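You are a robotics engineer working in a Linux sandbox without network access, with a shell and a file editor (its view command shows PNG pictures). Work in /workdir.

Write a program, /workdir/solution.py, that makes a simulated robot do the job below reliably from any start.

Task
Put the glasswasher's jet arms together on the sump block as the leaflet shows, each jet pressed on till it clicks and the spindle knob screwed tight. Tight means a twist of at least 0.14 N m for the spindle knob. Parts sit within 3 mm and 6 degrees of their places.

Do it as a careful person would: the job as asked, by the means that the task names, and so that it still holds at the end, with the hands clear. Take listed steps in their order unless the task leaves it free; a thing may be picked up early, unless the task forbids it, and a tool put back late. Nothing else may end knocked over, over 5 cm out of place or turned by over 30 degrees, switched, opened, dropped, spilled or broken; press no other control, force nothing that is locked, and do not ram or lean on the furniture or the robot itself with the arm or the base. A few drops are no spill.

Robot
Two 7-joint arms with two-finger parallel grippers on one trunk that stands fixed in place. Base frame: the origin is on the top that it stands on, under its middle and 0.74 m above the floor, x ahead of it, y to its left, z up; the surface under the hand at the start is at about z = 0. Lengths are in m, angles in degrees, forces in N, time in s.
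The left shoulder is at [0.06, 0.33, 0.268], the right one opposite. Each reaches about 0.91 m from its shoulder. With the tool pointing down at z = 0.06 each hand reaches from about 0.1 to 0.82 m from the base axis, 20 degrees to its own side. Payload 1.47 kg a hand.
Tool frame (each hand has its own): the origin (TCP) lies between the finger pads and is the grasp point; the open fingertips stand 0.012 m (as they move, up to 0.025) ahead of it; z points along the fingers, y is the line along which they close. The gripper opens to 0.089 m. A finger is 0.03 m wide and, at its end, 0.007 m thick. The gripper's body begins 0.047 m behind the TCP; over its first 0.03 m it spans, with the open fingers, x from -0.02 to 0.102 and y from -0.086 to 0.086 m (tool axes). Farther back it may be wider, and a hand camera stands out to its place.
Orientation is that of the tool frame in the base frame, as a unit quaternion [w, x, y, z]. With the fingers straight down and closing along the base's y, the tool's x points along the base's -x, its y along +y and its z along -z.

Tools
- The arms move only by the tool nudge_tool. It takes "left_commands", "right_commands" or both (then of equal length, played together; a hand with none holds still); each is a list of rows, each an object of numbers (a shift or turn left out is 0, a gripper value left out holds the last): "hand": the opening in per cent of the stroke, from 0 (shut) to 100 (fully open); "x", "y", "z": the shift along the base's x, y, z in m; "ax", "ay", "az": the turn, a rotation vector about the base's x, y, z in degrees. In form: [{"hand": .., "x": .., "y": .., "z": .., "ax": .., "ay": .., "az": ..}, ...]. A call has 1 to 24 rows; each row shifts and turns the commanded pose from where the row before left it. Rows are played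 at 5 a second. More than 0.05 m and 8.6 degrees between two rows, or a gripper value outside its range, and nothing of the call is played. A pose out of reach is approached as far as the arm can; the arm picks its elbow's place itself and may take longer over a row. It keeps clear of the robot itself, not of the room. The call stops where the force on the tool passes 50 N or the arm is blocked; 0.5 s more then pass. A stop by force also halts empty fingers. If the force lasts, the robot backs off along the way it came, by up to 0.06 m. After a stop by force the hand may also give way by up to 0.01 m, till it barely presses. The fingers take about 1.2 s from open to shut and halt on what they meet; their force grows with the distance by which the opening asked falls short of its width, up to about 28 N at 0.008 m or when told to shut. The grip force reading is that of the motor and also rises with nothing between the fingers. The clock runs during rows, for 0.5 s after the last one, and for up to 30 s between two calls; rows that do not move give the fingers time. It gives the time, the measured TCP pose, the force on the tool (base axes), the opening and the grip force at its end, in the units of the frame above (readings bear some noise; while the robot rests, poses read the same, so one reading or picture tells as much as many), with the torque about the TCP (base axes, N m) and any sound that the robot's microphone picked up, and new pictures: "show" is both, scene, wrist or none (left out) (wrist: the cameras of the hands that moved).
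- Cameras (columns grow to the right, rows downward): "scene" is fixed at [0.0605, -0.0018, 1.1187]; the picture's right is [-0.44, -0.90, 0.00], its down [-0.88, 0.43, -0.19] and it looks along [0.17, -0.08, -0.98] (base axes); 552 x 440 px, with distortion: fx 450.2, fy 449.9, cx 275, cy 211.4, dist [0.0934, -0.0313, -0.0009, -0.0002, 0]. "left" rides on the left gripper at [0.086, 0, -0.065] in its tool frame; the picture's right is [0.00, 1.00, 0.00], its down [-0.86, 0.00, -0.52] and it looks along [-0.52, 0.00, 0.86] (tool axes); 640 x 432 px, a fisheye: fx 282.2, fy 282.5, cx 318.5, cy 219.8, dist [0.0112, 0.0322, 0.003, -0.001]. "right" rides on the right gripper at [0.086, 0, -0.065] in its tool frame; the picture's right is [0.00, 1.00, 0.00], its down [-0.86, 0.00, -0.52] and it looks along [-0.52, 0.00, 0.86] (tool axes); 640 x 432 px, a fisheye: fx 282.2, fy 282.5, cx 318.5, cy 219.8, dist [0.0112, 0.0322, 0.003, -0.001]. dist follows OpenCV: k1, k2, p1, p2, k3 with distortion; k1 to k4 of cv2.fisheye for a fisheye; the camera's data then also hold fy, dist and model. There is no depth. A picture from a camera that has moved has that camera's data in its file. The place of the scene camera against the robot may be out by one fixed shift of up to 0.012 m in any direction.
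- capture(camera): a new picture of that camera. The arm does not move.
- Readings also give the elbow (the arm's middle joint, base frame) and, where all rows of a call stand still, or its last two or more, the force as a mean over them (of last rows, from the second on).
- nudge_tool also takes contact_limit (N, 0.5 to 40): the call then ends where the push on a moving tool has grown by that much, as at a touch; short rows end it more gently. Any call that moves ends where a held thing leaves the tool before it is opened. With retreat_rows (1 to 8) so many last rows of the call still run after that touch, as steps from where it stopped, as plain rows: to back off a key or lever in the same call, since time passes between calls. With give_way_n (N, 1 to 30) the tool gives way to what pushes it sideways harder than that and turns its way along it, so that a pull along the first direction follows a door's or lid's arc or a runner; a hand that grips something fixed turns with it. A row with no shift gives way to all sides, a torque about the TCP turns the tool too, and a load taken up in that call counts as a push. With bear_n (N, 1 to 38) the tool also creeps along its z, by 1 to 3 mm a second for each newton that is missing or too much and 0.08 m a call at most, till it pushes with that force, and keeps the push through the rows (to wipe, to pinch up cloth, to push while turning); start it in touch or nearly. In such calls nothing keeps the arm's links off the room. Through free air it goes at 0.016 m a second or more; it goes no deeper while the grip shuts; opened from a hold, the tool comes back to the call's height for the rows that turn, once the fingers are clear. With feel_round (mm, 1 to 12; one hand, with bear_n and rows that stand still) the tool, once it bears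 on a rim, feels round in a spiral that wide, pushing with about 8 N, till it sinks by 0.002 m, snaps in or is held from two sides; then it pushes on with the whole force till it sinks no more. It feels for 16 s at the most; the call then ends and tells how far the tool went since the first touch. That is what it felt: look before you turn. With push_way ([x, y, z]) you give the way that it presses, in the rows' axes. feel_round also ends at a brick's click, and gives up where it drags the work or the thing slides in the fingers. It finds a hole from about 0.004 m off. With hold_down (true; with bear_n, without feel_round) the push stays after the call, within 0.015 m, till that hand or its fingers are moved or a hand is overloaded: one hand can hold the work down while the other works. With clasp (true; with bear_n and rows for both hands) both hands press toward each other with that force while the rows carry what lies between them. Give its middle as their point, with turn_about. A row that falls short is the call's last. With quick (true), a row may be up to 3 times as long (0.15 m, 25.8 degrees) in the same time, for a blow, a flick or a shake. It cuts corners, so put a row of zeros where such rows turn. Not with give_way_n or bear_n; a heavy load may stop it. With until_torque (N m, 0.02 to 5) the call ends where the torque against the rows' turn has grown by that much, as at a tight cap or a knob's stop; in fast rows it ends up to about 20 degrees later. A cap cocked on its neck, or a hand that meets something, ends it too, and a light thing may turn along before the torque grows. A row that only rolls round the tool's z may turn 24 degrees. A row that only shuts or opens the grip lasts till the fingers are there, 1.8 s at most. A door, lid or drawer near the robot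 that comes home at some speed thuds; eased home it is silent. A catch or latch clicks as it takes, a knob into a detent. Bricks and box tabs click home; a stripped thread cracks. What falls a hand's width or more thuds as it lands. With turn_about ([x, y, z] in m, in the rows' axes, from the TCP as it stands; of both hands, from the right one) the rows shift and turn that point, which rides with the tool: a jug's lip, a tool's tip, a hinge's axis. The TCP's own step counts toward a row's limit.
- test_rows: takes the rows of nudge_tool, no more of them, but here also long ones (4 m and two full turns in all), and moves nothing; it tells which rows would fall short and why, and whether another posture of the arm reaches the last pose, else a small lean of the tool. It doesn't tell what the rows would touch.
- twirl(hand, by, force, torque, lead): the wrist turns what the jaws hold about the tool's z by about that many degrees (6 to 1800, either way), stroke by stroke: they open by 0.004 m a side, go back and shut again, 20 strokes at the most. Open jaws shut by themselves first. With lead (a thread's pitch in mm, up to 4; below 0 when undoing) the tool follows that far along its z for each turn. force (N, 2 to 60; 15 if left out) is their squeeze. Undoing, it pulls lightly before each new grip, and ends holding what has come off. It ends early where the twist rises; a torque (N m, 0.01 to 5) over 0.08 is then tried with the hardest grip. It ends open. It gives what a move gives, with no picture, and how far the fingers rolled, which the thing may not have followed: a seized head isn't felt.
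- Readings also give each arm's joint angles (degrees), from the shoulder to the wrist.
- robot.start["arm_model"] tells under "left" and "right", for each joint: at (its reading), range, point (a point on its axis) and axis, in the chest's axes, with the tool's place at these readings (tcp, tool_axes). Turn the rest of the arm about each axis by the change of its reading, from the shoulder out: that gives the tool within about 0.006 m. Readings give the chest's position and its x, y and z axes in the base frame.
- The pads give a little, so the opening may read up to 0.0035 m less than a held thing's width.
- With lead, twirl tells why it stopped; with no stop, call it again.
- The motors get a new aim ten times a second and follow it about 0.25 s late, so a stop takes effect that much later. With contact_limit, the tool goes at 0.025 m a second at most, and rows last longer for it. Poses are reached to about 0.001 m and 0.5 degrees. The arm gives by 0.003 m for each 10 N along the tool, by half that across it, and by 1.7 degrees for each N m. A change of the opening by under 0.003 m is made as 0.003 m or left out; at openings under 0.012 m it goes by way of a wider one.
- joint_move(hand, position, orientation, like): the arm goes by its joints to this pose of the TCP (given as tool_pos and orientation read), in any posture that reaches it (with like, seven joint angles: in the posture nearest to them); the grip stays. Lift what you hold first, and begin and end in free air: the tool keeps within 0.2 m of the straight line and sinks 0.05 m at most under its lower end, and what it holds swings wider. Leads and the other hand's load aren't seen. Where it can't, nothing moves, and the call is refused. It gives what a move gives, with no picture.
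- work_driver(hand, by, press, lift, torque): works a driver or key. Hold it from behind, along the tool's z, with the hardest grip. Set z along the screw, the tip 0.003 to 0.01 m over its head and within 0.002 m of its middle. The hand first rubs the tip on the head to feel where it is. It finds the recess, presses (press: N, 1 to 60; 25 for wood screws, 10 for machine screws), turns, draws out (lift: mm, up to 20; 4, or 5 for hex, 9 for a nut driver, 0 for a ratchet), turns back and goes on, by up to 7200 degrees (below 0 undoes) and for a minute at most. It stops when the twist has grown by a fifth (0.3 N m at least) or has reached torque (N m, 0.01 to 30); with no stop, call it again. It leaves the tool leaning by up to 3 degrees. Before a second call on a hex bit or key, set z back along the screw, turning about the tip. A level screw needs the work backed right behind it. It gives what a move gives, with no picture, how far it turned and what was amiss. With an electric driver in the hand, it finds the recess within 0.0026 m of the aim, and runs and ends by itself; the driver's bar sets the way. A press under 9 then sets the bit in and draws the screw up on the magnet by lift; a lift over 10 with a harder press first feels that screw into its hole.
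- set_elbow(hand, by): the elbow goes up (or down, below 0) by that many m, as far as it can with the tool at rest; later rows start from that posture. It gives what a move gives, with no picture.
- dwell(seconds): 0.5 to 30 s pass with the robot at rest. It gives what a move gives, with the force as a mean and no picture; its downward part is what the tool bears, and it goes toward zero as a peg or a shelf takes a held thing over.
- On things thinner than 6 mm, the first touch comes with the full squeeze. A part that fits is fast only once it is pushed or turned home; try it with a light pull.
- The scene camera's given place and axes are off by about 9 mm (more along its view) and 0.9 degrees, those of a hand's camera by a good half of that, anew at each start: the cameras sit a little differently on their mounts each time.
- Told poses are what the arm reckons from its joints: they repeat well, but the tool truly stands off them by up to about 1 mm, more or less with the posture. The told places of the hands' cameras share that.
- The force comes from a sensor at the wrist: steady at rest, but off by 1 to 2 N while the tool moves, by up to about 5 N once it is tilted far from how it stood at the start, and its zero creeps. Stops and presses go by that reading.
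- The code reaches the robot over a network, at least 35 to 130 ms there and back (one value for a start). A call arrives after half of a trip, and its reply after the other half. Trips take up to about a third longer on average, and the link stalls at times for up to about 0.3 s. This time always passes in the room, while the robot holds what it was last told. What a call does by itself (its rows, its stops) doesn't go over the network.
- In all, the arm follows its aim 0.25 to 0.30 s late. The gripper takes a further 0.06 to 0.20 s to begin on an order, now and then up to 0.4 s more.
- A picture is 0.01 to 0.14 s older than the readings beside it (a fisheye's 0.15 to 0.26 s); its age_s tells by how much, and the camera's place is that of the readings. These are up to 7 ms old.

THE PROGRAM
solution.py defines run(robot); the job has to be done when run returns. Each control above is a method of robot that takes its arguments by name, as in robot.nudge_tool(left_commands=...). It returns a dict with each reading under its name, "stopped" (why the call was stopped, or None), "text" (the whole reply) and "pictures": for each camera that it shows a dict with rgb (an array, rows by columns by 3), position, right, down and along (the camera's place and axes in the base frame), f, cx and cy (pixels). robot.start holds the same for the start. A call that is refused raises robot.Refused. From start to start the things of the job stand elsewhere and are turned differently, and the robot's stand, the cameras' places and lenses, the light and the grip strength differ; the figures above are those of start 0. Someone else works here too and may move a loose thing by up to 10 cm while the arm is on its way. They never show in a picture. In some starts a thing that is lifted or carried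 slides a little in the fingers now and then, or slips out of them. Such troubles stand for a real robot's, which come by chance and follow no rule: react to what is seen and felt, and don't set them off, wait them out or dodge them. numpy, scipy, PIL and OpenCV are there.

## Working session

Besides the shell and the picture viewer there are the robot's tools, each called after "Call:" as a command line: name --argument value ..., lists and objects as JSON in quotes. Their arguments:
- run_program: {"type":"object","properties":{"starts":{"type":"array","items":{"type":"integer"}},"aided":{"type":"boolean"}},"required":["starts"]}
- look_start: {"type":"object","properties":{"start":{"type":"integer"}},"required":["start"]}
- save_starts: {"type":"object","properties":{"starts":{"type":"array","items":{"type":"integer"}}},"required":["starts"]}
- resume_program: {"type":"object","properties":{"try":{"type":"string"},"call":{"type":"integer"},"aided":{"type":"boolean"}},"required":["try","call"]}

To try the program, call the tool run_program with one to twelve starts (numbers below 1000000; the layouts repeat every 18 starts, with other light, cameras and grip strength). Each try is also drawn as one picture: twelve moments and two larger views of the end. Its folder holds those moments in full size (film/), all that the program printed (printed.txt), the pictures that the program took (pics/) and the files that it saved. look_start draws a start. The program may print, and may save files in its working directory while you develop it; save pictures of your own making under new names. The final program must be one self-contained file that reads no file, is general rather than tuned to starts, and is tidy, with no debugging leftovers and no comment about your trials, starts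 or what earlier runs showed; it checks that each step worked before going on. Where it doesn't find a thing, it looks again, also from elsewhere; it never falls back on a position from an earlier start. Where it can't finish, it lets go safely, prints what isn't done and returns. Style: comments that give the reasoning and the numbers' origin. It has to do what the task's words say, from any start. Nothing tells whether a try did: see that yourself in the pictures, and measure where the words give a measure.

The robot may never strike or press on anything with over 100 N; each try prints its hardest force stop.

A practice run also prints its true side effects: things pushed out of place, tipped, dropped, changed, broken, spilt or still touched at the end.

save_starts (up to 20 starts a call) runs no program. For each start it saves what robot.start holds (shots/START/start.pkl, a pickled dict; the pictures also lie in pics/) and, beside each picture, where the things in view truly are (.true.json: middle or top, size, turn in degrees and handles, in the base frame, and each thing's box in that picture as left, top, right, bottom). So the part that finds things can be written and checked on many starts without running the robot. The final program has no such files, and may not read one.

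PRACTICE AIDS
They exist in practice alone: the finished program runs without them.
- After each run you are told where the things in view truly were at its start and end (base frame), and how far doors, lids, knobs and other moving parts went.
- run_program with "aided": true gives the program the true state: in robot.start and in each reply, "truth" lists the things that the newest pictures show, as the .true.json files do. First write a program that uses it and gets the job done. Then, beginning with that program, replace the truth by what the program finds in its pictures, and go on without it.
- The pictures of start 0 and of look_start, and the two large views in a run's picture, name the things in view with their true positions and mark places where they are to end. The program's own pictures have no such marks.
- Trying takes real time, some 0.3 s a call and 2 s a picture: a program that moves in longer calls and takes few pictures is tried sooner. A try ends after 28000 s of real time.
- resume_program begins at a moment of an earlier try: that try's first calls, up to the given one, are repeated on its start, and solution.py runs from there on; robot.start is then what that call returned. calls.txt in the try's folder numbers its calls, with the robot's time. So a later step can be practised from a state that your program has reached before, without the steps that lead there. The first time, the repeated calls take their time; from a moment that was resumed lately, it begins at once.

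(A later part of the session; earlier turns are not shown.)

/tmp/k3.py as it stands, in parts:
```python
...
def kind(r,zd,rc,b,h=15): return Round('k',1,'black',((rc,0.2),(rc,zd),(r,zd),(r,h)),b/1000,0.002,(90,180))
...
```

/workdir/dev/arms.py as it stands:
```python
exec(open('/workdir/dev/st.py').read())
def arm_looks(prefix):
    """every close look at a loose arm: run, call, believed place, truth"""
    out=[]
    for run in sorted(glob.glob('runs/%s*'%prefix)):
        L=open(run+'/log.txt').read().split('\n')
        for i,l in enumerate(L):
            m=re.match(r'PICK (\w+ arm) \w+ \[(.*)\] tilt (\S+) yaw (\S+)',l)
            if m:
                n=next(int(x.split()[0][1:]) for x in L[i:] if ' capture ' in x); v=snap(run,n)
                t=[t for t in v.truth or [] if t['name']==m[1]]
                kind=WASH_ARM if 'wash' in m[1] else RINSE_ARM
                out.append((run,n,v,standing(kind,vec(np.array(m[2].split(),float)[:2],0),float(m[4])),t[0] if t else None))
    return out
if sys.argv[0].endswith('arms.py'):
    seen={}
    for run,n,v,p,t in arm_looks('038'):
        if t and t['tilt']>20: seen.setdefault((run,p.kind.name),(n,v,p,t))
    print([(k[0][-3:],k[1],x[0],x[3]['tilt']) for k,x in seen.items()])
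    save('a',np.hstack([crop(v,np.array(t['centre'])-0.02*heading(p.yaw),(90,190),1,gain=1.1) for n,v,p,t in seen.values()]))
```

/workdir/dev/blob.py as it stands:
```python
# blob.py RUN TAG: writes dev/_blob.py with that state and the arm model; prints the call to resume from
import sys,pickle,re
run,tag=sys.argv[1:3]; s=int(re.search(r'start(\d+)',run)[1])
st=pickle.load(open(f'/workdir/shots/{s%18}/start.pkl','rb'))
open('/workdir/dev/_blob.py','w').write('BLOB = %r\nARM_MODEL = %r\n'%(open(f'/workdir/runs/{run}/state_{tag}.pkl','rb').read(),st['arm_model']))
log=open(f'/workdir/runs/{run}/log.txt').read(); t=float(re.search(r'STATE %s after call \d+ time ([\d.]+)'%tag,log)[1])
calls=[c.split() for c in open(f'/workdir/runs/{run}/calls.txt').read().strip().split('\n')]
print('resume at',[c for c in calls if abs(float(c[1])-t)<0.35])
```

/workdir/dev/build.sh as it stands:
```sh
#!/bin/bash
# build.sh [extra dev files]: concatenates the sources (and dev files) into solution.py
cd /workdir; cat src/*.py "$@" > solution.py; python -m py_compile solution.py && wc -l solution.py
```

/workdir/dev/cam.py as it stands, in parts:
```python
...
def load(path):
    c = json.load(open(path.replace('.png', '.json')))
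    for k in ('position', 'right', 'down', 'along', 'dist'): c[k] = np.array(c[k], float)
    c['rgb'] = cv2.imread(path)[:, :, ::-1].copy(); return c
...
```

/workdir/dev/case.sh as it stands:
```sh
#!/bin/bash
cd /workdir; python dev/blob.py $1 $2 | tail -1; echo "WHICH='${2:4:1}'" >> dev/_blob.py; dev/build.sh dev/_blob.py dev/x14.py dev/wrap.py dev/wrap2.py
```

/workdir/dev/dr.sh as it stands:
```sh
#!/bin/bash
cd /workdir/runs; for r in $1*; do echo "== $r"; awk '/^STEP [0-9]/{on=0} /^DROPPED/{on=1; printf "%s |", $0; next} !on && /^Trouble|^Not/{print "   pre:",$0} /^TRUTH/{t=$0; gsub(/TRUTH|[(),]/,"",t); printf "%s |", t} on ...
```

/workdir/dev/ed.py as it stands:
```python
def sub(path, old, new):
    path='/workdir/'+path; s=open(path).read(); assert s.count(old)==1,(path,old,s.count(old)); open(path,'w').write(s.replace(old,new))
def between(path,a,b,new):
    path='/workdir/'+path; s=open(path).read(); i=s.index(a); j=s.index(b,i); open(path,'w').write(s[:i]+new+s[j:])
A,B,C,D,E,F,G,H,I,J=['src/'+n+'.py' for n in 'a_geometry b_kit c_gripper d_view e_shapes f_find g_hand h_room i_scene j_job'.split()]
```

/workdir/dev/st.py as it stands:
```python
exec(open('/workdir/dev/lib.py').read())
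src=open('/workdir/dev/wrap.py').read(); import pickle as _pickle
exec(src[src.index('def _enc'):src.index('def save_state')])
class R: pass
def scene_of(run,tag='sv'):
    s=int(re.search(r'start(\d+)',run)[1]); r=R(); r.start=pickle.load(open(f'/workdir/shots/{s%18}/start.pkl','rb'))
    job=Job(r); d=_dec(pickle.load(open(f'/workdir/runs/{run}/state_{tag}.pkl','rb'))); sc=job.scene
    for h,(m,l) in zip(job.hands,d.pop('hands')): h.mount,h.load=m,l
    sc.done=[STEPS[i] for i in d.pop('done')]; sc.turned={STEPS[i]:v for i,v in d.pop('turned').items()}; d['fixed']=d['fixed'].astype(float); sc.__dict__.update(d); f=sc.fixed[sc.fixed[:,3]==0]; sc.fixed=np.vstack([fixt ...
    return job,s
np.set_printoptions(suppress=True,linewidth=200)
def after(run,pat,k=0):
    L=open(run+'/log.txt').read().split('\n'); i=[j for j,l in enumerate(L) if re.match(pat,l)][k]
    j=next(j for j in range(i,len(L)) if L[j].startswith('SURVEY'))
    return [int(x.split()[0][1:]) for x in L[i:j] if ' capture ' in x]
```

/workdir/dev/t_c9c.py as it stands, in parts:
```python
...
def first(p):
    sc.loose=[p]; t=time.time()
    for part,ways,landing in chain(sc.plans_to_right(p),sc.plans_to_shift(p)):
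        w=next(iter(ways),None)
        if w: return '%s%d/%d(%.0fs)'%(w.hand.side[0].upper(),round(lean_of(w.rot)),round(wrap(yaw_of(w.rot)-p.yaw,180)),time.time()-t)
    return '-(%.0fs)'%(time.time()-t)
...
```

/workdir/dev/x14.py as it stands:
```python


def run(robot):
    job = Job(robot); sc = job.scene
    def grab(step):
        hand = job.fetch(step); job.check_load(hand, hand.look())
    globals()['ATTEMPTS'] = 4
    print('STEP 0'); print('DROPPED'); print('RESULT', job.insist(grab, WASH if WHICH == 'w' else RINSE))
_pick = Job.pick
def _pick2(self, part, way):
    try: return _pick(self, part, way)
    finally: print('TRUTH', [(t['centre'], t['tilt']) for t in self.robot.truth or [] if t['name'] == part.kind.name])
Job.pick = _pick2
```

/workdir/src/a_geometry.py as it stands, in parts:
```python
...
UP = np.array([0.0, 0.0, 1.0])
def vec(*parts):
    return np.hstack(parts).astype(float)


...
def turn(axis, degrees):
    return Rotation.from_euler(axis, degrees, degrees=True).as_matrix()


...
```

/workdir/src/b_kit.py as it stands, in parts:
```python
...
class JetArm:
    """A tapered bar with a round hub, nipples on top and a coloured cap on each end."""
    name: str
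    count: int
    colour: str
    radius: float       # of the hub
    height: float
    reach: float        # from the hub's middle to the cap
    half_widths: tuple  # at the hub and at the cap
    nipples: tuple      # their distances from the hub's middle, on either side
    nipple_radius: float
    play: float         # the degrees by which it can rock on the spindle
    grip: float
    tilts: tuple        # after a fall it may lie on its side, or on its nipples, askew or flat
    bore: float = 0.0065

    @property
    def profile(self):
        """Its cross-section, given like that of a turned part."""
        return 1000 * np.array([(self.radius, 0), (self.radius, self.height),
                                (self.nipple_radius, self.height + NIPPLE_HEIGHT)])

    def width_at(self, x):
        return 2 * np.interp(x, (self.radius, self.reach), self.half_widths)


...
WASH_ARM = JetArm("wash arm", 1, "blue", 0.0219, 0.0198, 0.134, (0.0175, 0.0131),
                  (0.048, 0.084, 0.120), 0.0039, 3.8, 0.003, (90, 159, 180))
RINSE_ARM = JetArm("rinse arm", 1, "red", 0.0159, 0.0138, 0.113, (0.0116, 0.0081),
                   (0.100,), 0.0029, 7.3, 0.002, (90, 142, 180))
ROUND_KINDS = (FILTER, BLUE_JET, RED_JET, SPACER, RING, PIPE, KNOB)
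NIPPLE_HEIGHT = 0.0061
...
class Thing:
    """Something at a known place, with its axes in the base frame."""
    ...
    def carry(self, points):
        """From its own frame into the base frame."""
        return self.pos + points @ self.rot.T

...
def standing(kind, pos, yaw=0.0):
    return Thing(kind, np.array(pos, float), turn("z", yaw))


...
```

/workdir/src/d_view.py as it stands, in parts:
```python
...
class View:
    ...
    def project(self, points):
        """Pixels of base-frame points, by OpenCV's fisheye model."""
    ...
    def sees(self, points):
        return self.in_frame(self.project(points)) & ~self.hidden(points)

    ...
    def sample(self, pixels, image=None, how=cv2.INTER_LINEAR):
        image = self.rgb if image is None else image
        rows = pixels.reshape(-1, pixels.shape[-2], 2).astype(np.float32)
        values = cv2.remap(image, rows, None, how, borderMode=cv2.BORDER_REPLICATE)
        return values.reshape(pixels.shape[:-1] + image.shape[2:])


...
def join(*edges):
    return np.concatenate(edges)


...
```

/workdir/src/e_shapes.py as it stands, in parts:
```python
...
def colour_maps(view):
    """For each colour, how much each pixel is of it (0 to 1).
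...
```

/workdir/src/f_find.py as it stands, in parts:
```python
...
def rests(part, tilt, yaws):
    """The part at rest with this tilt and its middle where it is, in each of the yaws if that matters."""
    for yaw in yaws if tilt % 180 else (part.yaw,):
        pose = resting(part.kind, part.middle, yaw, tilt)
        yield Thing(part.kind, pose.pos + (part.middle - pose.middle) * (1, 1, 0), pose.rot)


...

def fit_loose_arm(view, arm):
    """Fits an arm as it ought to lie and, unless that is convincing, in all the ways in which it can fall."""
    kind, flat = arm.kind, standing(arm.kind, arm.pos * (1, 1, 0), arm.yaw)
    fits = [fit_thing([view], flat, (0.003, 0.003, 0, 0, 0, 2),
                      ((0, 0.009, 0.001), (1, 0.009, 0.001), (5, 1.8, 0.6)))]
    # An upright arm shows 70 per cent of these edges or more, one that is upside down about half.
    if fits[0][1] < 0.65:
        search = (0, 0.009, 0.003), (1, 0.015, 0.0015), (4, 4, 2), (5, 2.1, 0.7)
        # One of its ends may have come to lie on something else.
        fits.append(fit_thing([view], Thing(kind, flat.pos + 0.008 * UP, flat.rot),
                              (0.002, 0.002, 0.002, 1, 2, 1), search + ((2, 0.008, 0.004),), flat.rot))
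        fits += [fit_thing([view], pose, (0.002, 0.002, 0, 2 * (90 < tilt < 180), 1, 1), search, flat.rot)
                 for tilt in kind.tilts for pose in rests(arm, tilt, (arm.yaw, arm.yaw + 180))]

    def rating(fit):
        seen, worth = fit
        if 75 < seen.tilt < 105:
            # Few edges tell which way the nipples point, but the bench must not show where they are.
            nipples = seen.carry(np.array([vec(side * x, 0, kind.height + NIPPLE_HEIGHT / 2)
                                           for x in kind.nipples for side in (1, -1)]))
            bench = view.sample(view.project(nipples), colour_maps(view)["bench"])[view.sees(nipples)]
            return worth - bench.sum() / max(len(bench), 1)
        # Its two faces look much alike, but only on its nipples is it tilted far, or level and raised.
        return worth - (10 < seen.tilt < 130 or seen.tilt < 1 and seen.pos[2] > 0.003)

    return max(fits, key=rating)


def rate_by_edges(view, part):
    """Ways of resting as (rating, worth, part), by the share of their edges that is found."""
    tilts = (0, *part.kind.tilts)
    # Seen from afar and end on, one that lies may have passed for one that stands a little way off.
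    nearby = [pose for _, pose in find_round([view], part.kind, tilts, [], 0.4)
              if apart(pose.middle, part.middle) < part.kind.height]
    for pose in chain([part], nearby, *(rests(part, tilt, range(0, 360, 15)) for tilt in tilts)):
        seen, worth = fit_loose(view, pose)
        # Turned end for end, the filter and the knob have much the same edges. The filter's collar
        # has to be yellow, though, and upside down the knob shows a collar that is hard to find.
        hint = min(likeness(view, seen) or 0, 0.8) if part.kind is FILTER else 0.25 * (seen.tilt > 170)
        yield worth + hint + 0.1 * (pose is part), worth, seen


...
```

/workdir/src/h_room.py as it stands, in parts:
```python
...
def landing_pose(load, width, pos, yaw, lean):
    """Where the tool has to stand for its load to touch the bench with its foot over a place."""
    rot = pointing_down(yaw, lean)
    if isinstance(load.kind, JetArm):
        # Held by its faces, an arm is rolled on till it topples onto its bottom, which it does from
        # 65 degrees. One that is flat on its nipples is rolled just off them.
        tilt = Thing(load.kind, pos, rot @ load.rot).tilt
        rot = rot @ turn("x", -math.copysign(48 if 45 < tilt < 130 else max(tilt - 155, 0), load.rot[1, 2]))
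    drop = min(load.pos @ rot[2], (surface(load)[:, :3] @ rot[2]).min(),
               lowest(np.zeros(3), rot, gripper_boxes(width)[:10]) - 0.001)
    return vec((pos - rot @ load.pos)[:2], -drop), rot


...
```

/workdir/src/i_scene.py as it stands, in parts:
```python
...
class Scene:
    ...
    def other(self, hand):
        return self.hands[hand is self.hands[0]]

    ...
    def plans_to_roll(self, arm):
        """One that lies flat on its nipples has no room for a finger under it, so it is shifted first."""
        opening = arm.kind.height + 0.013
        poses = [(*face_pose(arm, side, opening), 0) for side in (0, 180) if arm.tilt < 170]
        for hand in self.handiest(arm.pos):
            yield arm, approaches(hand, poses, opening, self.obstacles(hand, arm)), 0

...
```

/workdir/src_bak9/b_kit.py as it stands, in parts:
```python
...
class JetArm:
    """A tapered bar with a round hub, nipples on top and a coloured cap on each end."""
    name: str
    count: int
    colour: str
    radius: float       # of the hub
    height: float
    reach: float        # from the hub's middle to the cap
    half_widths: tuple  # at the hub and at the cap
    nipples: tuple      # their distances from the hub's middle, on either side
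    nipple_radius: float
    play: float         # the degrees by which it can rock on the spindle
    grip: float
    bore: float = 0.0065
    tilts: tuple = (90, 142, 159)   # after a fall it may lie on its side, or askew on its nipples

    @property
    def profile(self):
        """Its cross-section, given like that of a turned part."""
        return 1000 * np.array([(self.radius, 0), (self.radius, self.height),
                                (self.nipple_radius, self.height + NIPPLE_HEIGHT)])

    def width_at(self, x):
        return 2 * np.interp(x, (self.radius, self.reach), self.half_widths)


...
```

View /workdir/view/a.png

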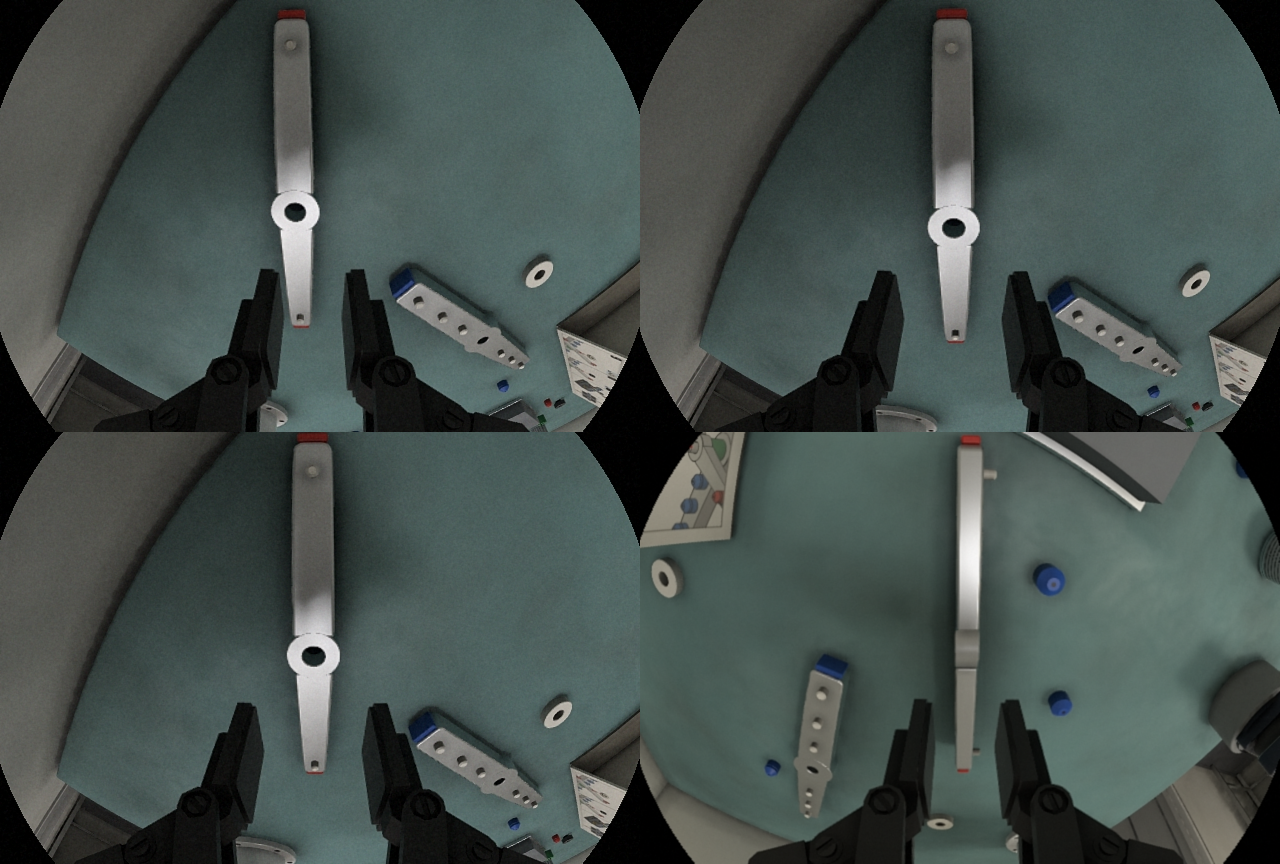

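```bash
cd /workdir && python - <<'E'
exec(open('/workdir/dev/ed.py').read())
between(F,'def fit_loose_arm(','def rate_by_edges(','''def nipples_missing(view, arm):
    """The share of an arm's nipples for which the picture shows nothing but bench, 5 mm either way."""
    spots = arm.carry(np.array([[vec(side * x + off, 0, arm.kind.height + NIPPLE_HEIGHT / 2)
                                 for off in np.linspace(-0.005, 0.005, 5)]
                                for x in arm.kind.nipples for side in (1, -1)]))
    bench = view.sample(view.project(spots[view.sees(spots[:, 2])]), colour_maps(view)["bench"])
    return bench.min(1).mean() if len(bench) else 0


def fit_loose_arm(view, arm):
    """Fits an arm as it ought to lie and, unless that is convincing, in all the ways in which it can fall."""
    level = standing(arm.kind, arm.pos * (1, 1, 0), arm.yaw)
    upright = fit_thing([view], level, (0.003, 0.003, 0, 0, 0, 2),
                        ((0, 0.009, 0.001), (1, 0.009, 0.001), (5, 1.8, 0.6)))
    # An upright arm shows 60 per cent of these edges or more, one that is upside down about half.
    if upright[1] > 0.6:
        return upright
    search = (0, 0.009, 0.003), (1, 0.015, 0.0015), (4, 4, 2), (5, 2.1, 0.7)
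    # One of its ends may have come to lie on something else.
    propped = fit_thing([view], Thing(arm.kind, level.pos + 0.008 * UP, level.rot),
                        (0.002, 0.002, 0.002, 1, 2, 1), search + ((2, 0.008, 0.004),), level.rot)
    fallen = [fit_thing([view], pose, (0.002, 0.002, 0, 2 * (tilt > 90), 1, 1), search, level.rot)
              for tilt in arm.kind.tilts for pose in rests(arm, tilt, (arm.yaw, arm.yaw + 180))]

    def rating(fit):
        seen, worth = fit
        if 75 < seen.tilt < 105:
            # Few edges tell which way its nipples point.
            return worth - 0.3 * nipples_missing(view, seen)
        # Its two faces look much alike, but it rests flat on the one and askew on the other.
        return worth + 0.12 * (fit is upright) - (10 < seen.tilt < 130 or seen.tilt > 170)

    return max([upright, propped, *fallen], key=rating)


''')
sub(B,"(90, 159, 180))","(90, 159))"); sub(B,"(90, 142, 180))","(90, 142))")
sub(B,"# after a fall it may lie on its side, or on its nipples, askew or flat","# after a fall it may lie on its side, or askew on its nipples")
between(H,'    if isinstance(load.kind, JetArm):\n        # Held','    drop = min','''    if isinstance(load.kind, JetArm) and abs(load.rot[1, 2]) > 0.7:
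        # Held by its faces, an arm is rolled toward its bottom, onto which it topples from 65 degrees.
        rot = rot @ turn("x", -math.copysign(48, load.rot[1, 2]))
''')
sub(I,'''        """One that lies flat on its nipples has no room for a finger under it, so it is shifted first."""
''','''        """A fallen arm is taken by its faces, and rolled over as it is set down."""
''')
sub(I," for side in (0, 180) if arm.tilt < 170]"," for side in (0, 180)]")
E
cat > dev/t_arm.py <<'E'
exec(open('/workdir/dev/arms.py').read())
seen={}; _ft=fit_thing; FITS=[]
def fit_thing(*a,**k):
    r=_ft(*a,**k); FITS.append(r); return r
for prefix in sys.argv[1:]:
  for i,(run,n,v,p,t) in enumerate(arm_looks(prefix)):
    if not t or t['tilt']>170: continue
    key=(run,p.kind.name,t['tilt'],tuple(np.round(t['centre'],2))); seen[key]=seen.get(key,0)+1
    if seen[key]>(3 if run[5:8]>'040' else 1 + (t['tilt']>2)): continue
    FITS.clear(); p=standing(p.kind,p.pos,p.yaw); s,w=fit_loose_arm(v,p)
    ok=abs(s.tilt-t['tilt'])<16 and w>.4
    if len(FITS)>1 or not ok: print('ok ' if ok else 'BAD',run[5:8],run[-3:],n,p.kind.name[0],'T',t['tilt'],'->',round(s.tilt),'yaw%.0f'%s.yaw,((s.middle-t['centre'])*1e3).round(),' '.join('%.2f'%f[1] for f in FITS),flush=True)
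    else: print('%.2f'%w,end=' ',flush=True)
E
python dev/t_arm.py 036 038 042 043 044 045 046; cat /tmp/dry.txt | tail -22 | cut -c1-200
```

```text
0.86 0.80 0.63 0.80 0.93 0.77 0.83 0.79 0.79 0.91 0.80 0.94 0.81 0.83 0.80 0.75 0.94 0.78 0.81 0.92 0.70 0.78 0.72 0.60 0.69 0.73 0.85 0.76 0.85 0.76 0.73 0.81 ok  038 132 283 w T 160 -> 160 yaw-108 [ 1. -1.  3.] 0.52 0.71 0.12 0.12 0.58 0.87
ok  038 132 289 w T 160 -> 161 yaw-108 [ 1. -2.  3.] 0.42 0.72 0.23 0.27 0.57 0.82
0.78 0.82 0.75 ok  038 133 211 r T 139 -> 142 yaw77 [-2. -0.  0.] 0.24 0.41 0.48 0.54 0.55 0.78
ok  038 133 259 r T 139 -> 142 yaw77 [-2. -0.  0.] 0.32 0.41 0.57 0.56 0.52 0.75
ok  038 133 312 r T 90 -> 90 yaw76 [-3.  3. -0.] 0.18 0.20 0.57 0.65 0.23 0.17
0.85 ok  038 133 375 w T 90 -> 90 yaw-86 [ 4.  0. -0.] 0.23 0.24 0.48 0.64 0.34 0.23
ok  038 133 421 w T 90 -> 90 yaw-86 [ 4.  0. -0.] 0.24 0.34 0.45 0.66 0.34 0.25
0.79 ok  038 134 136 r T 3 -> 3 yaw103 [ 0. -1. -4.] 0.39 0.78 0.26 0.33 0.47 0.46
0.70 0.76 ok  038 134 269 w T 0 -> 0 yaw-152 [ 1. -0. -4.] 0.58 0.70 0.36 0.28 0.55 0.44
0.67 ok  038 134 377 w T 160 -> 161 yaw46 [-0.  2.  3.] 0.50 0.56 0.30 0.25 0.53 0.78
ok  038 134 428 w T 160 -> 161 yaw46 [0. 1. 3.] 0.50 0.55 0.21 0.34 0.32 0.80
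ok  038 134 435 w T 160 -> 161 yaw46 [1. 1. 3.] 0.50 0.56 0.17 0.38 0.54 0.82
0.78 0.79 ok  038 135 155 r T 90 -> 90 yaw-66 [ 2.  2. -0.] 0.31 0.31 0.71 0.64 0.29 0.43
ok  038 135 203 r T 90 -> 90 yaw-66 [ 2.  3. -0.] 0.35 0.30 0.68 0.64 0.32 0.34
0.92 ok  038 135 314 w T 90 -> 90 yaw-69 [ 3.  2. -0.] 0.23 0.15 0.42 0.59 0.17 0.16
ok  038 135 397 w T 90 -> 90 yaw-69 [ 4.  2. -0.] 0.20 0.18 0.41 0.62 0.17 0.16
0.72 0.66 0.84 ok  042 132 7 w T 160 -> 160 yaw-108 [ 1. -2.  3.] 0.53 0.71 0.18 0.17 0.58 0.88
ok  042 132 13 w T 160 -> 160 yaw-108 [ 1. -2.  3.] 0.38 0.73 0.16 0.20 0.57 0.87
ok  043 132 7 w T 160 -> 161 yaw-108 [ 1. -1.  3.] 0.51 0.72 0.17 0.12 0.56 0.90
ok  043 132 13 w T 160 -> 161 yaw-108 [ 1. -2.  3.] 0.41 0.72 0.28 0.30 0.53 0.88
ok  043 132 31 w T 160 -> 158 yaw-150 [1. 0. 3.] 0.24 0.36 0.11 0.36 0.75 0.44
0.73 ok  044 133 7 r T 139 -> 143 yaw77 [-2.  0.  0.] 0.20 0.41 0.61 0.54 0.52 0.76
ok  044 133 17 r T 139 -> 143 yaw77 [-1.  3.  0.] 0.39 0.47 0.48 0.47 0.81 0.61
ok  044 133 35 r T 154 -> 148 yaw-30 [ 1. -1.  5.] 0.30 0.36 0.35 0.38 0.43 0.51
ok  044 133 53 r T 0 -> 6 yaw-135 [4. 2. 3.] 0.35 0.66 0.33 0.25 0.44 0.47
0.61 0.65 ok  045 135 7 r T 90 -> 90 yaw-66 [ 3.  2. -0.] 0.27 0.32 0.67 0.62 0.28 0.36
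ok  045 135 17 r T 90 -> 90 yaw-66 [ 3.  3. -0.] 0.18 0.26 0.53 0.56 0.27 0.23
ok  045 135 63 r T 90 -> 90 yaw-66 [ 3.  2. -0.] 0.28 0.28 0.80 0.57 0.31 0.32
ok  046 133 7 w T 90 -> 90 yaw-86 [ 4.  1. -0.] 0.31 0.26 0.48 0.57 0.32 0.27
ok  046 133 13 w T 90 -> 90 yaw-86 [ 4.  0. -0.] 0.24 0.26 0.50 0.67 0.28 0.20
0.79 0 ovL fiR slR reR15 >(0.12,0.15,l15,t0) waL blR blR blR blL blR blR spR spL8 >(0.15,0.00,l8,t0) riL reRt reR8 slL spR | swings [24, 45] t=17
1 ovR fiR slR waL blR blR blR blLt blR8 blR28 >(0.12,0.15,l28,t0) blRt spLt reR >(0.18,0.03,l0,t0) reL8t >(0.27,0.06,l8,t0) riL reR reR slR spR15 | swings [22, 44] t=21
2 ovR fiL8t^0.22 slR blL >(0.51,0.42,l0,t0) waL blR blR blR blL blR8 blL spR reL >(0.15,0.03,l0,t0) riL reR reR15 slR8 spR | swings [29, 39] t=16
3 ovR fiR8 slR waL blR blR blR blRt blR8 blL8 spR riL reR reR slR spR | swings [14, 36] t=15
4 ovR fiR slR spL15t >(0.54,0.24,l15,t0) spR15 >(0.54,-0.45,l15,t0) waL blR blR blR blL blR blL8 spR riR-8t reR reR8 slR spL | swings [20, 39] t=17
5 ovR fiL8^0.25 slR waL blR blR blR blL blR blL spR riL reR reL15 slRt spR15t | swings [29, 39] t=16
6 ovR fiR slR reL28 >(0.33,0.03,l28,t0) waL blR blR blR blR blR blL spR8 riL reR reR slR spR | swings [16, 35] t=13
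7 ovL8t fiR slL waL blR blR blR blL blR blR spR reR >(0.15,0.15,l0,t0) riL reR reR slL8 spR | swings [24, 40] t=18
```

```bash
cd /workdir && python - <<'E'
exec(open('/workdir/dev/ed.py').read())
sub(F,"((0, 0.009, 0.001), (1, 0.009, 0.001), (5, 1.8, 0.6)))","((0, 0.009, 0.0015), (1, 0.015, 0.001), (5, 1.8, 0.6)), level.rot)")
E
python dev/t_arm.py 036 044 | cut -c1-150; sleep 100; tail -10 /tmp/dry.txt | cut -c1-230; dev/case.sh 038_start135 dropr1
```

```text
0.86 0.80 0.63 0.80 0.93 0.77 0.83 0.79 0.79 0.91 0.80 0.94 0.81 0.83 0.80 0.76 0.94 0.78 0.81 0.93 0.70 ok  044 133 7 r T 139 -> 143 yaw77 [-2.  0.  
ok  044 133 17 r T 139 -> 143 yaw77 [-1.  3.  0.] 0.39 0.47 0.48 0.47 0.81 0.61
ok  044 133 35 r T 154 -> 148 yaw-30 [ 1. -1.  5.] 0.30 0.36 0.35 0.38 0.43 0.51
0.66 0.61 0.66 
6 ovR fiR slR reL28 >(0.33,0.03,l28,t0) waL blR blR blR blR blR blL spR8 riL reR reR slR spR | swings [16, 35] t=13
7 ovL8t fiR slL waL blR blR blR blL blR blR spR reR >(0.15,0.15,l0,t0) riL reR reR slL8 spR | swings [24, 40] t=18
8 ovR fiR slR blL >(0.15,0.00,l0,t0) blL22 >(0.54,0.45,l22,t0) reR >(0.15,0.15,l0,t0) waL blR blR blR blL blR8 blLt spR28t >(0.15,0.03,l28,t0) spR riL reR reR slR spR | swings [27, 48] t=17
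9 ovR fiR8 slRt waL blR blR blR blL blR blL spR riL reR8t reR15 slL8 spR | swings [22, 35] t=14
10 ovR fiR15 slL blR15 >(0.54,-0.45,l15,t0) waL blL@50 blL blL8@30[T8] blL blR8@30[T8] blR spR reL8 >(0.27,0.09,l8,t0) riR-15t reR reR slR22 >(0.54,-0.45,l22,t0) slR spR15 | swings [25, 43] t=20
11 ovR fiR slR blL8 >(0.15,0.03,l8,t0) waL blR blR blL^0.25 blR8 blL8t blR15t spR28 >(0.39,-0.51,l28,t0) spR riL reR reR slL spR | swings [26, 40] t=15
12 ovR8 fiR slR spL22 >(0.54,0.30,l22,t0) waL blR blR blR blL blR blL spR reL >(0.15,0.00,l0,t0) riL reR reL-8@30 slR spL | swings [35, 41] t=16
13 ovR fiR slR spR22 >(0.15,0.12,l22,t0) blL28 >(0.42,0.39,l28,t0) reL >(0.42,-0.03,l0,t0) waL^0.25 blR blR blR blR blR blL spR riR reR reR22[T28] slR spR | swings [15, 41] t=19
14 ovR fiR slR waL blR blR blR blL blR8 blL8 spR8 riL28 >(0.54,0.24,l28,t0) riL reR reR slR spR | swings [22, 35] t=16
15 ovR fiL8^0.25 slR blL >(0.54,0.36,l0,t0) spL22 >(0.54,0.45,l22,t0) reR15t >(0.21,-0.60,l15,t0) waL blR blL blR blL blR blL15@20 spL reR >(0.48,-0.48,l0,t0) riR reR reR slR spR | swings [38, 46] t=15
resume at [['147', '201.8', 's', 'nudge_tool'], ['148', '201.8', 's', 'capture']]
2376 solution.py
```

Call:
resume_program --try "038_start135" --call 148 --aided true

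```text
start 135: the program ran to its end; ended at 268 s after 45 calls; force stops 0; side effects: sa rinse is still touched; picture: runs/047_start135/film.png
truly, at the start (base frame, m): filter middle [0.115, -0.121, 0.025], turned -20.0 degrees; overflow pipe middle [0.45, -0.294, 0.026], turned -34.0 degrees; slip ring middle [0.236, 0.33, 0.005], turned 90.0 degrees; slip ring middle [0.579, 0.12, 0.005], turned 122.0 degrees; wash arm middle [0.405, 0.267, 0.014], turned -90.0 degrees; spacer middle [0.349, -0.463, 0.011], turned 75.0 degrees; rinse arm middle [0.328, 0.246, 0.011], turned -79.0 degrees; blue jet middle [0.46, -0.129, 0.009], turned 2.0 degrees; blue jet middle [0.471, -0.18, 0.009], turned 110.0 degrees; blue jet middle [0.229, 0.091, 0.009], turned -160.0 degrees; blue jet middle [0.461, 0.326, 0.009], turned 19.0 degrees; blue jet middle [0.296, 0.01, 0.009], turned 63.0 degrees; blue jet middle [0.202, -0.145, 0.009], turned -146.0 degrees; red jet middle [0.187, -0.425, 0.009], turned 179.0 degrees; red jet middle [0.279, -0.333, 0.009], turned 157.0 degrees; spindle knob middle [0.285, -0.409, 0.008], turned -100.0 degrees
truly, at the end (base frame, m): filter middle [0.115, -0.121, 0.025], turned -20.0 degrees; overflow pipe middle [0.45, -0.294, 0.026], turned -34.0 degrees; slip ring middle [0.236, 0.33, 0.005], turned 90.0 degrees; slip ring middle [0.579, 0.12, 0.005], turned 122.0 degrees; wash arm middle [0.405, 0.267, 0.014], turned -90.0 degrees; spacer middle [0.349, -0.463, 0.011], turned 75.0 degrees; rinse arm middle [0.148, 0.001, 0.273], turned -61.0 degrees; blue jet middle [0.46, -0.129, 0.009], turned 2.0 degrees; blue jet middle [0.471, -0.18, 0.009], turned 110.0 degrees; blue jet middle [0.229, 0.091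, 0.009], turned -160.0 degrees; blue jet middle [0.461, 0.326, 0.009], turned 19.0 degrees; blue jet middle [0.296, 0.01, 0.009], turned 63.0 degrees; blue jet middle [0.202, -0.145, 0.009], turned -146.0 degrees; red jet middle [0.187, -0.425, 0.009], turned 179.0 degrees; red jet middle [0.279, -0.333, 0.009], turned 157.0 degrees; spindle knob middle [0.285, -0.409, 0.008], turned -100.0 degrees
```

```bash
cd /workdir && dev/case.sh 038_start134 dropw1
```

```text
resume at [['369', '513.6', 's', 'nudge_tool'], ['370', '513.7', 's', 'capture']]
2376 solution.py
```

Call:
resume_program --try "038_start134" --call 370 --aided true

```text
start 134: the program ran to its end; ended at 629 s after 78 calls; force stops 0; side effects: sa wash is still touched; sa rinse was dropped, not set down; sa wash was dropped, not set down; picture: runs/048_start134/film.png
truly, at the start (base frame, m): filter middle [0.39, -0.383, 0.025], turned 60.0 degrees; overflow pipe middle [0.304, -0.361, 0.026], turned -154.0 degrees; slip ring middle [0.259, 0.234, 0.005], turned 123.0 degrees; slip ring middle [0.355, 0.115, 0.005], turned 8.0 degrees; wash arm middle [0.559, 0.322, 0.014], turned 28.0 degrees; spacer middle [0.117, -0.407, 0.011], turned 76.0 degrees; rinse arm middle [0.352, 0.289, 0.011], turned -90.0 degrees; blue jet middle [0.182, -0.321, 0.009], turned -144.0 degrees; blue jet middle [0.183, -0.133, 0.009], turned 40.0 degrees; blue jet middle [0.041, -0.079, 0.009], turned -115.0 degrees; blue jet middle [0.427, -0.118, 0.009], turned -81.0 degrees; blue jet middle [0.284, 0.345, 0.009], turned 106.0 degrees; blue jet middle [0.344, -0.007, 0.009], turned -152.0 degrees; red jet middle [0.289, -0.413, 0.009], turned 94.0 degrees; red jet middle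 [0.318, -0.317, 0.009], turned 24.0 degrees; spindle knob middle [0.286, -0.488, 0.008], turned 26.0 degrees
truly, at the end (base frame, m): filter middle [0.39, -0.383, 0.025], turned 60.0 degrees; overflow pipe middle [0.304, -0.361, 0.026], turned -154.0 degrees; slip ring middle [0.259, 0.234, 0.005], turned 123.0 degrees; slip ring middle [0.355, 0.115, 0.005], turned 8.0 degrees; wash arm middle [0.539, 0.213, 0.277], turned -15.0 degrees; spacer middle [0.117, -0.407, 0.011], turned 76.0 degrees; rinse arm middle [0.149, 0.12, 0.011], turned -120.0 degrees; blue jet middle [0.182, -0.321, 0.009], turned -144.0 degrees; blue jet middle [0.183, -0.133, 0.009], turned 40.0 degrees; blue jet middle [0.041, -0.079, 0.009], turned -115.0 degrees; blue jet middle [0.427, -0.118, 0.009], turned -81.0 degrees; blue jet middle [0.284, 0.345, 0.009], turned 106.0 degrees; blue jet middle [0.362, -0.009, 0.009], turned -135.0 degrees; red jet middle [0.289, -0.413, 0.009], turned 94.0 degrees; red jet middle [0.318, -0.317, 0.009], turned 24.0 degrees; spindle knob middle [0.286, -0.488, 0.008], turned 26.0 degrees
```

```bash
cd /workdir && dev/case.sh 038_start133 dropw0
```

```text
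resume at [['367', '511.2', 's', 'nudge_tool'], ['368', '511.3', 's', 'capture']]
2376 solution.py
```

Call:
resume_program --try "038_start133" --call 368 --aided true

```text
start 133: the program ran to its end; ended at 568 s after 38 calls; force stops 0; side effects: sa wash is still touched; sa wash was dropped, not set down; sa rinse was dropped, not set down; picture: runs/049_start133/film.png
truly, at the start (base frame, m): filter middle [0.352, -0.478, 0.025], turned -101.0 degrees; overflow pipe middle [0.18, -0.236, 0.026], turned -118.0 degrees; slip ring middle [0.495, 0.308, 0.005], turned 54.0 degrees; slip ring middle [0.122, -0.137, 0.005], turned -172.0 degrees; wash arm middle [0.409, 0.28, 0.014], turned -82.0 degrees; spacer middle [0.379, -0.353, 0.011], turned 44.0 degrees; rinse arm middle [0.314, 0.28, 0.011], turned -83.0 degrees; blue jet middle [0.11, 0.125, 0.009], turned 131.0 degrees; blue jet middle [0.172, 0.121, 0.009], turned 129.0 degrees; blue jet middle [0.214, -0.023, 0.009], turned 75.0 degrees; blue jet middle [0.089, -0.046, 0.009], turned -125.0 degrees; blue jet middle [0.265, -0.014, 0.009], turned 66.0 degrees; blue jet middle [0.38, 0.072, 0.009], turned 155.0 degrees; red jet middle [0.188, -0.088, 0.009], turned 41.0 degrees; red jet middle [0.422, -0.209, 0.009], turned -31.0 degrees; spindle knob middle [0.444, -0.281, 0.008], turned 3.0 degrees
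truly, at the end (base frame, m): filter middle [0.352, -0.478, 0.025], turned -101.0 degrees; overflow pipe middle [0.18, -0.236, 0.026], turned -118.0 degrees; slip ring middle [0.495, 0.308, 0.005], turned 54.0 degrees; slip ring middle [0.122, -0.137, 0.005], turned -172.0 degrees; wash arm middle [0.481, 0.419, 0.276], turned -151.0 degrees; spacer middle [0.379, -0.353, 0.011], turned 44.0 degrees; rinse arm middle [0.3, 0.103, 0.016], turned -104.0 degrees; blue jet middle [0.11, 0.125, 0.009], turned 131.0 degrees; blue jet middle [0.172, 0.121, 0.009], turned 129.0 degrees; blue jet middle [0.214, -0.023, 0.009], turned 75.0 degrees; blue jet middle [0.089, -0.046, 0.009], turned -125.0 degrees; blue jet middle [0.265, -0.015, 0.009], turned 65.0 degrees; blue jet middle [0.38, 0.072, 0.009], turned 155.0 degrees; red jet middle [0.188, -0.088, 0.009], turned 41.0 degrees; red jet middle [0.422, -0.209, 0.009], turned -31.0 degrees; spindle knob middle [0.444, -0.281, 0.008], turned 3.0 degrees
```

```bash
cd /workdir && dev/dr.sh 047; dev/dr.sh 048; dev/dr.sh 049; grep -l 'leant\|hardest' runs/04[789]*/log.txt
```

```text
== 047_start135
DROPPED | P(r,t0,l-0) [[0.322 0.066 0.016] 90] | P(l,t90,l-0) [[0.322 0.066 0.016] 90] | S0 P(r,t0,l-0) [[0.148 0.0 0.011] 0] | => True
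== 048_start134
DROPPED | P(l,t0,l-0) [[0.396 0.452 0.014] 160] | P(l,t160,l0) [[0.396 0.452 0.014] 160] | {the wash arm has slid in the fingers.} S0 P(l,t0,l-0) [[0.539 0.213 0.014] 0] | => True
== 049_start133
DROPPED | P(l,t0,l-0) [[0.414 0.273 0.022] 90] | P(l,t90,l0) [[0.414 0.273 0.022] 90] | S0 P(l,t0,l-0) [[0.481 0.42 0.014] 0] | => True
```

```bash
cd /workdir && tail -3 /tmp/dry.txt | cut -c1-230; grep -l 'leant' runs/03[6-8]*/log.txt; cat dev/tr.sh; dev/build.sh dev/wrap.py dev/wrap2.py
```

```text
15 ovR fiL8^0.25 slR blL >(0.54,0.36,l0,t0) spL22 >(0.54,0.45,l22,t0) reR15t >(0.21,-0.60,l15,t0) waL blR blL blR blL blR blL15@20 spL reR >(0.48,-0.48,l0,t0) riR reR reR slR spR | swings [38, 46] t=15
16 ovL fiL8^0.25 slR waL blR blR blR blR blR blL spR8t riR15 reR reR15 slL spR | swings [19, 33] t=11
17 ovR fiR15t slR spR22 >(0.18,-0.03,l22,t0) waL blR blR blR blR blR8 blR8 spR riL33t >(0.15,-0.06,l33,t0) riR reR reR8[T8] slL spR | swings [13, 43] t=14
#!/bin/bash
# tr.sh PREFIX : troubles of each run, with the step they came in
cd /workdir/runs; for r in $1*; do echo "== $r $(tail -1 $r/log.txt)"; awk '/^STEP/{s=$2} /^  #/{n=$1} /^Trouble/{sub(/^Trouble: /,""); printf "  [%s %s] %s\n", s, n, $0} /^(Not done|Traceback)/{print "  " substr($0,1,70)}' $r/log.txt; done
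2360 solution.py
```

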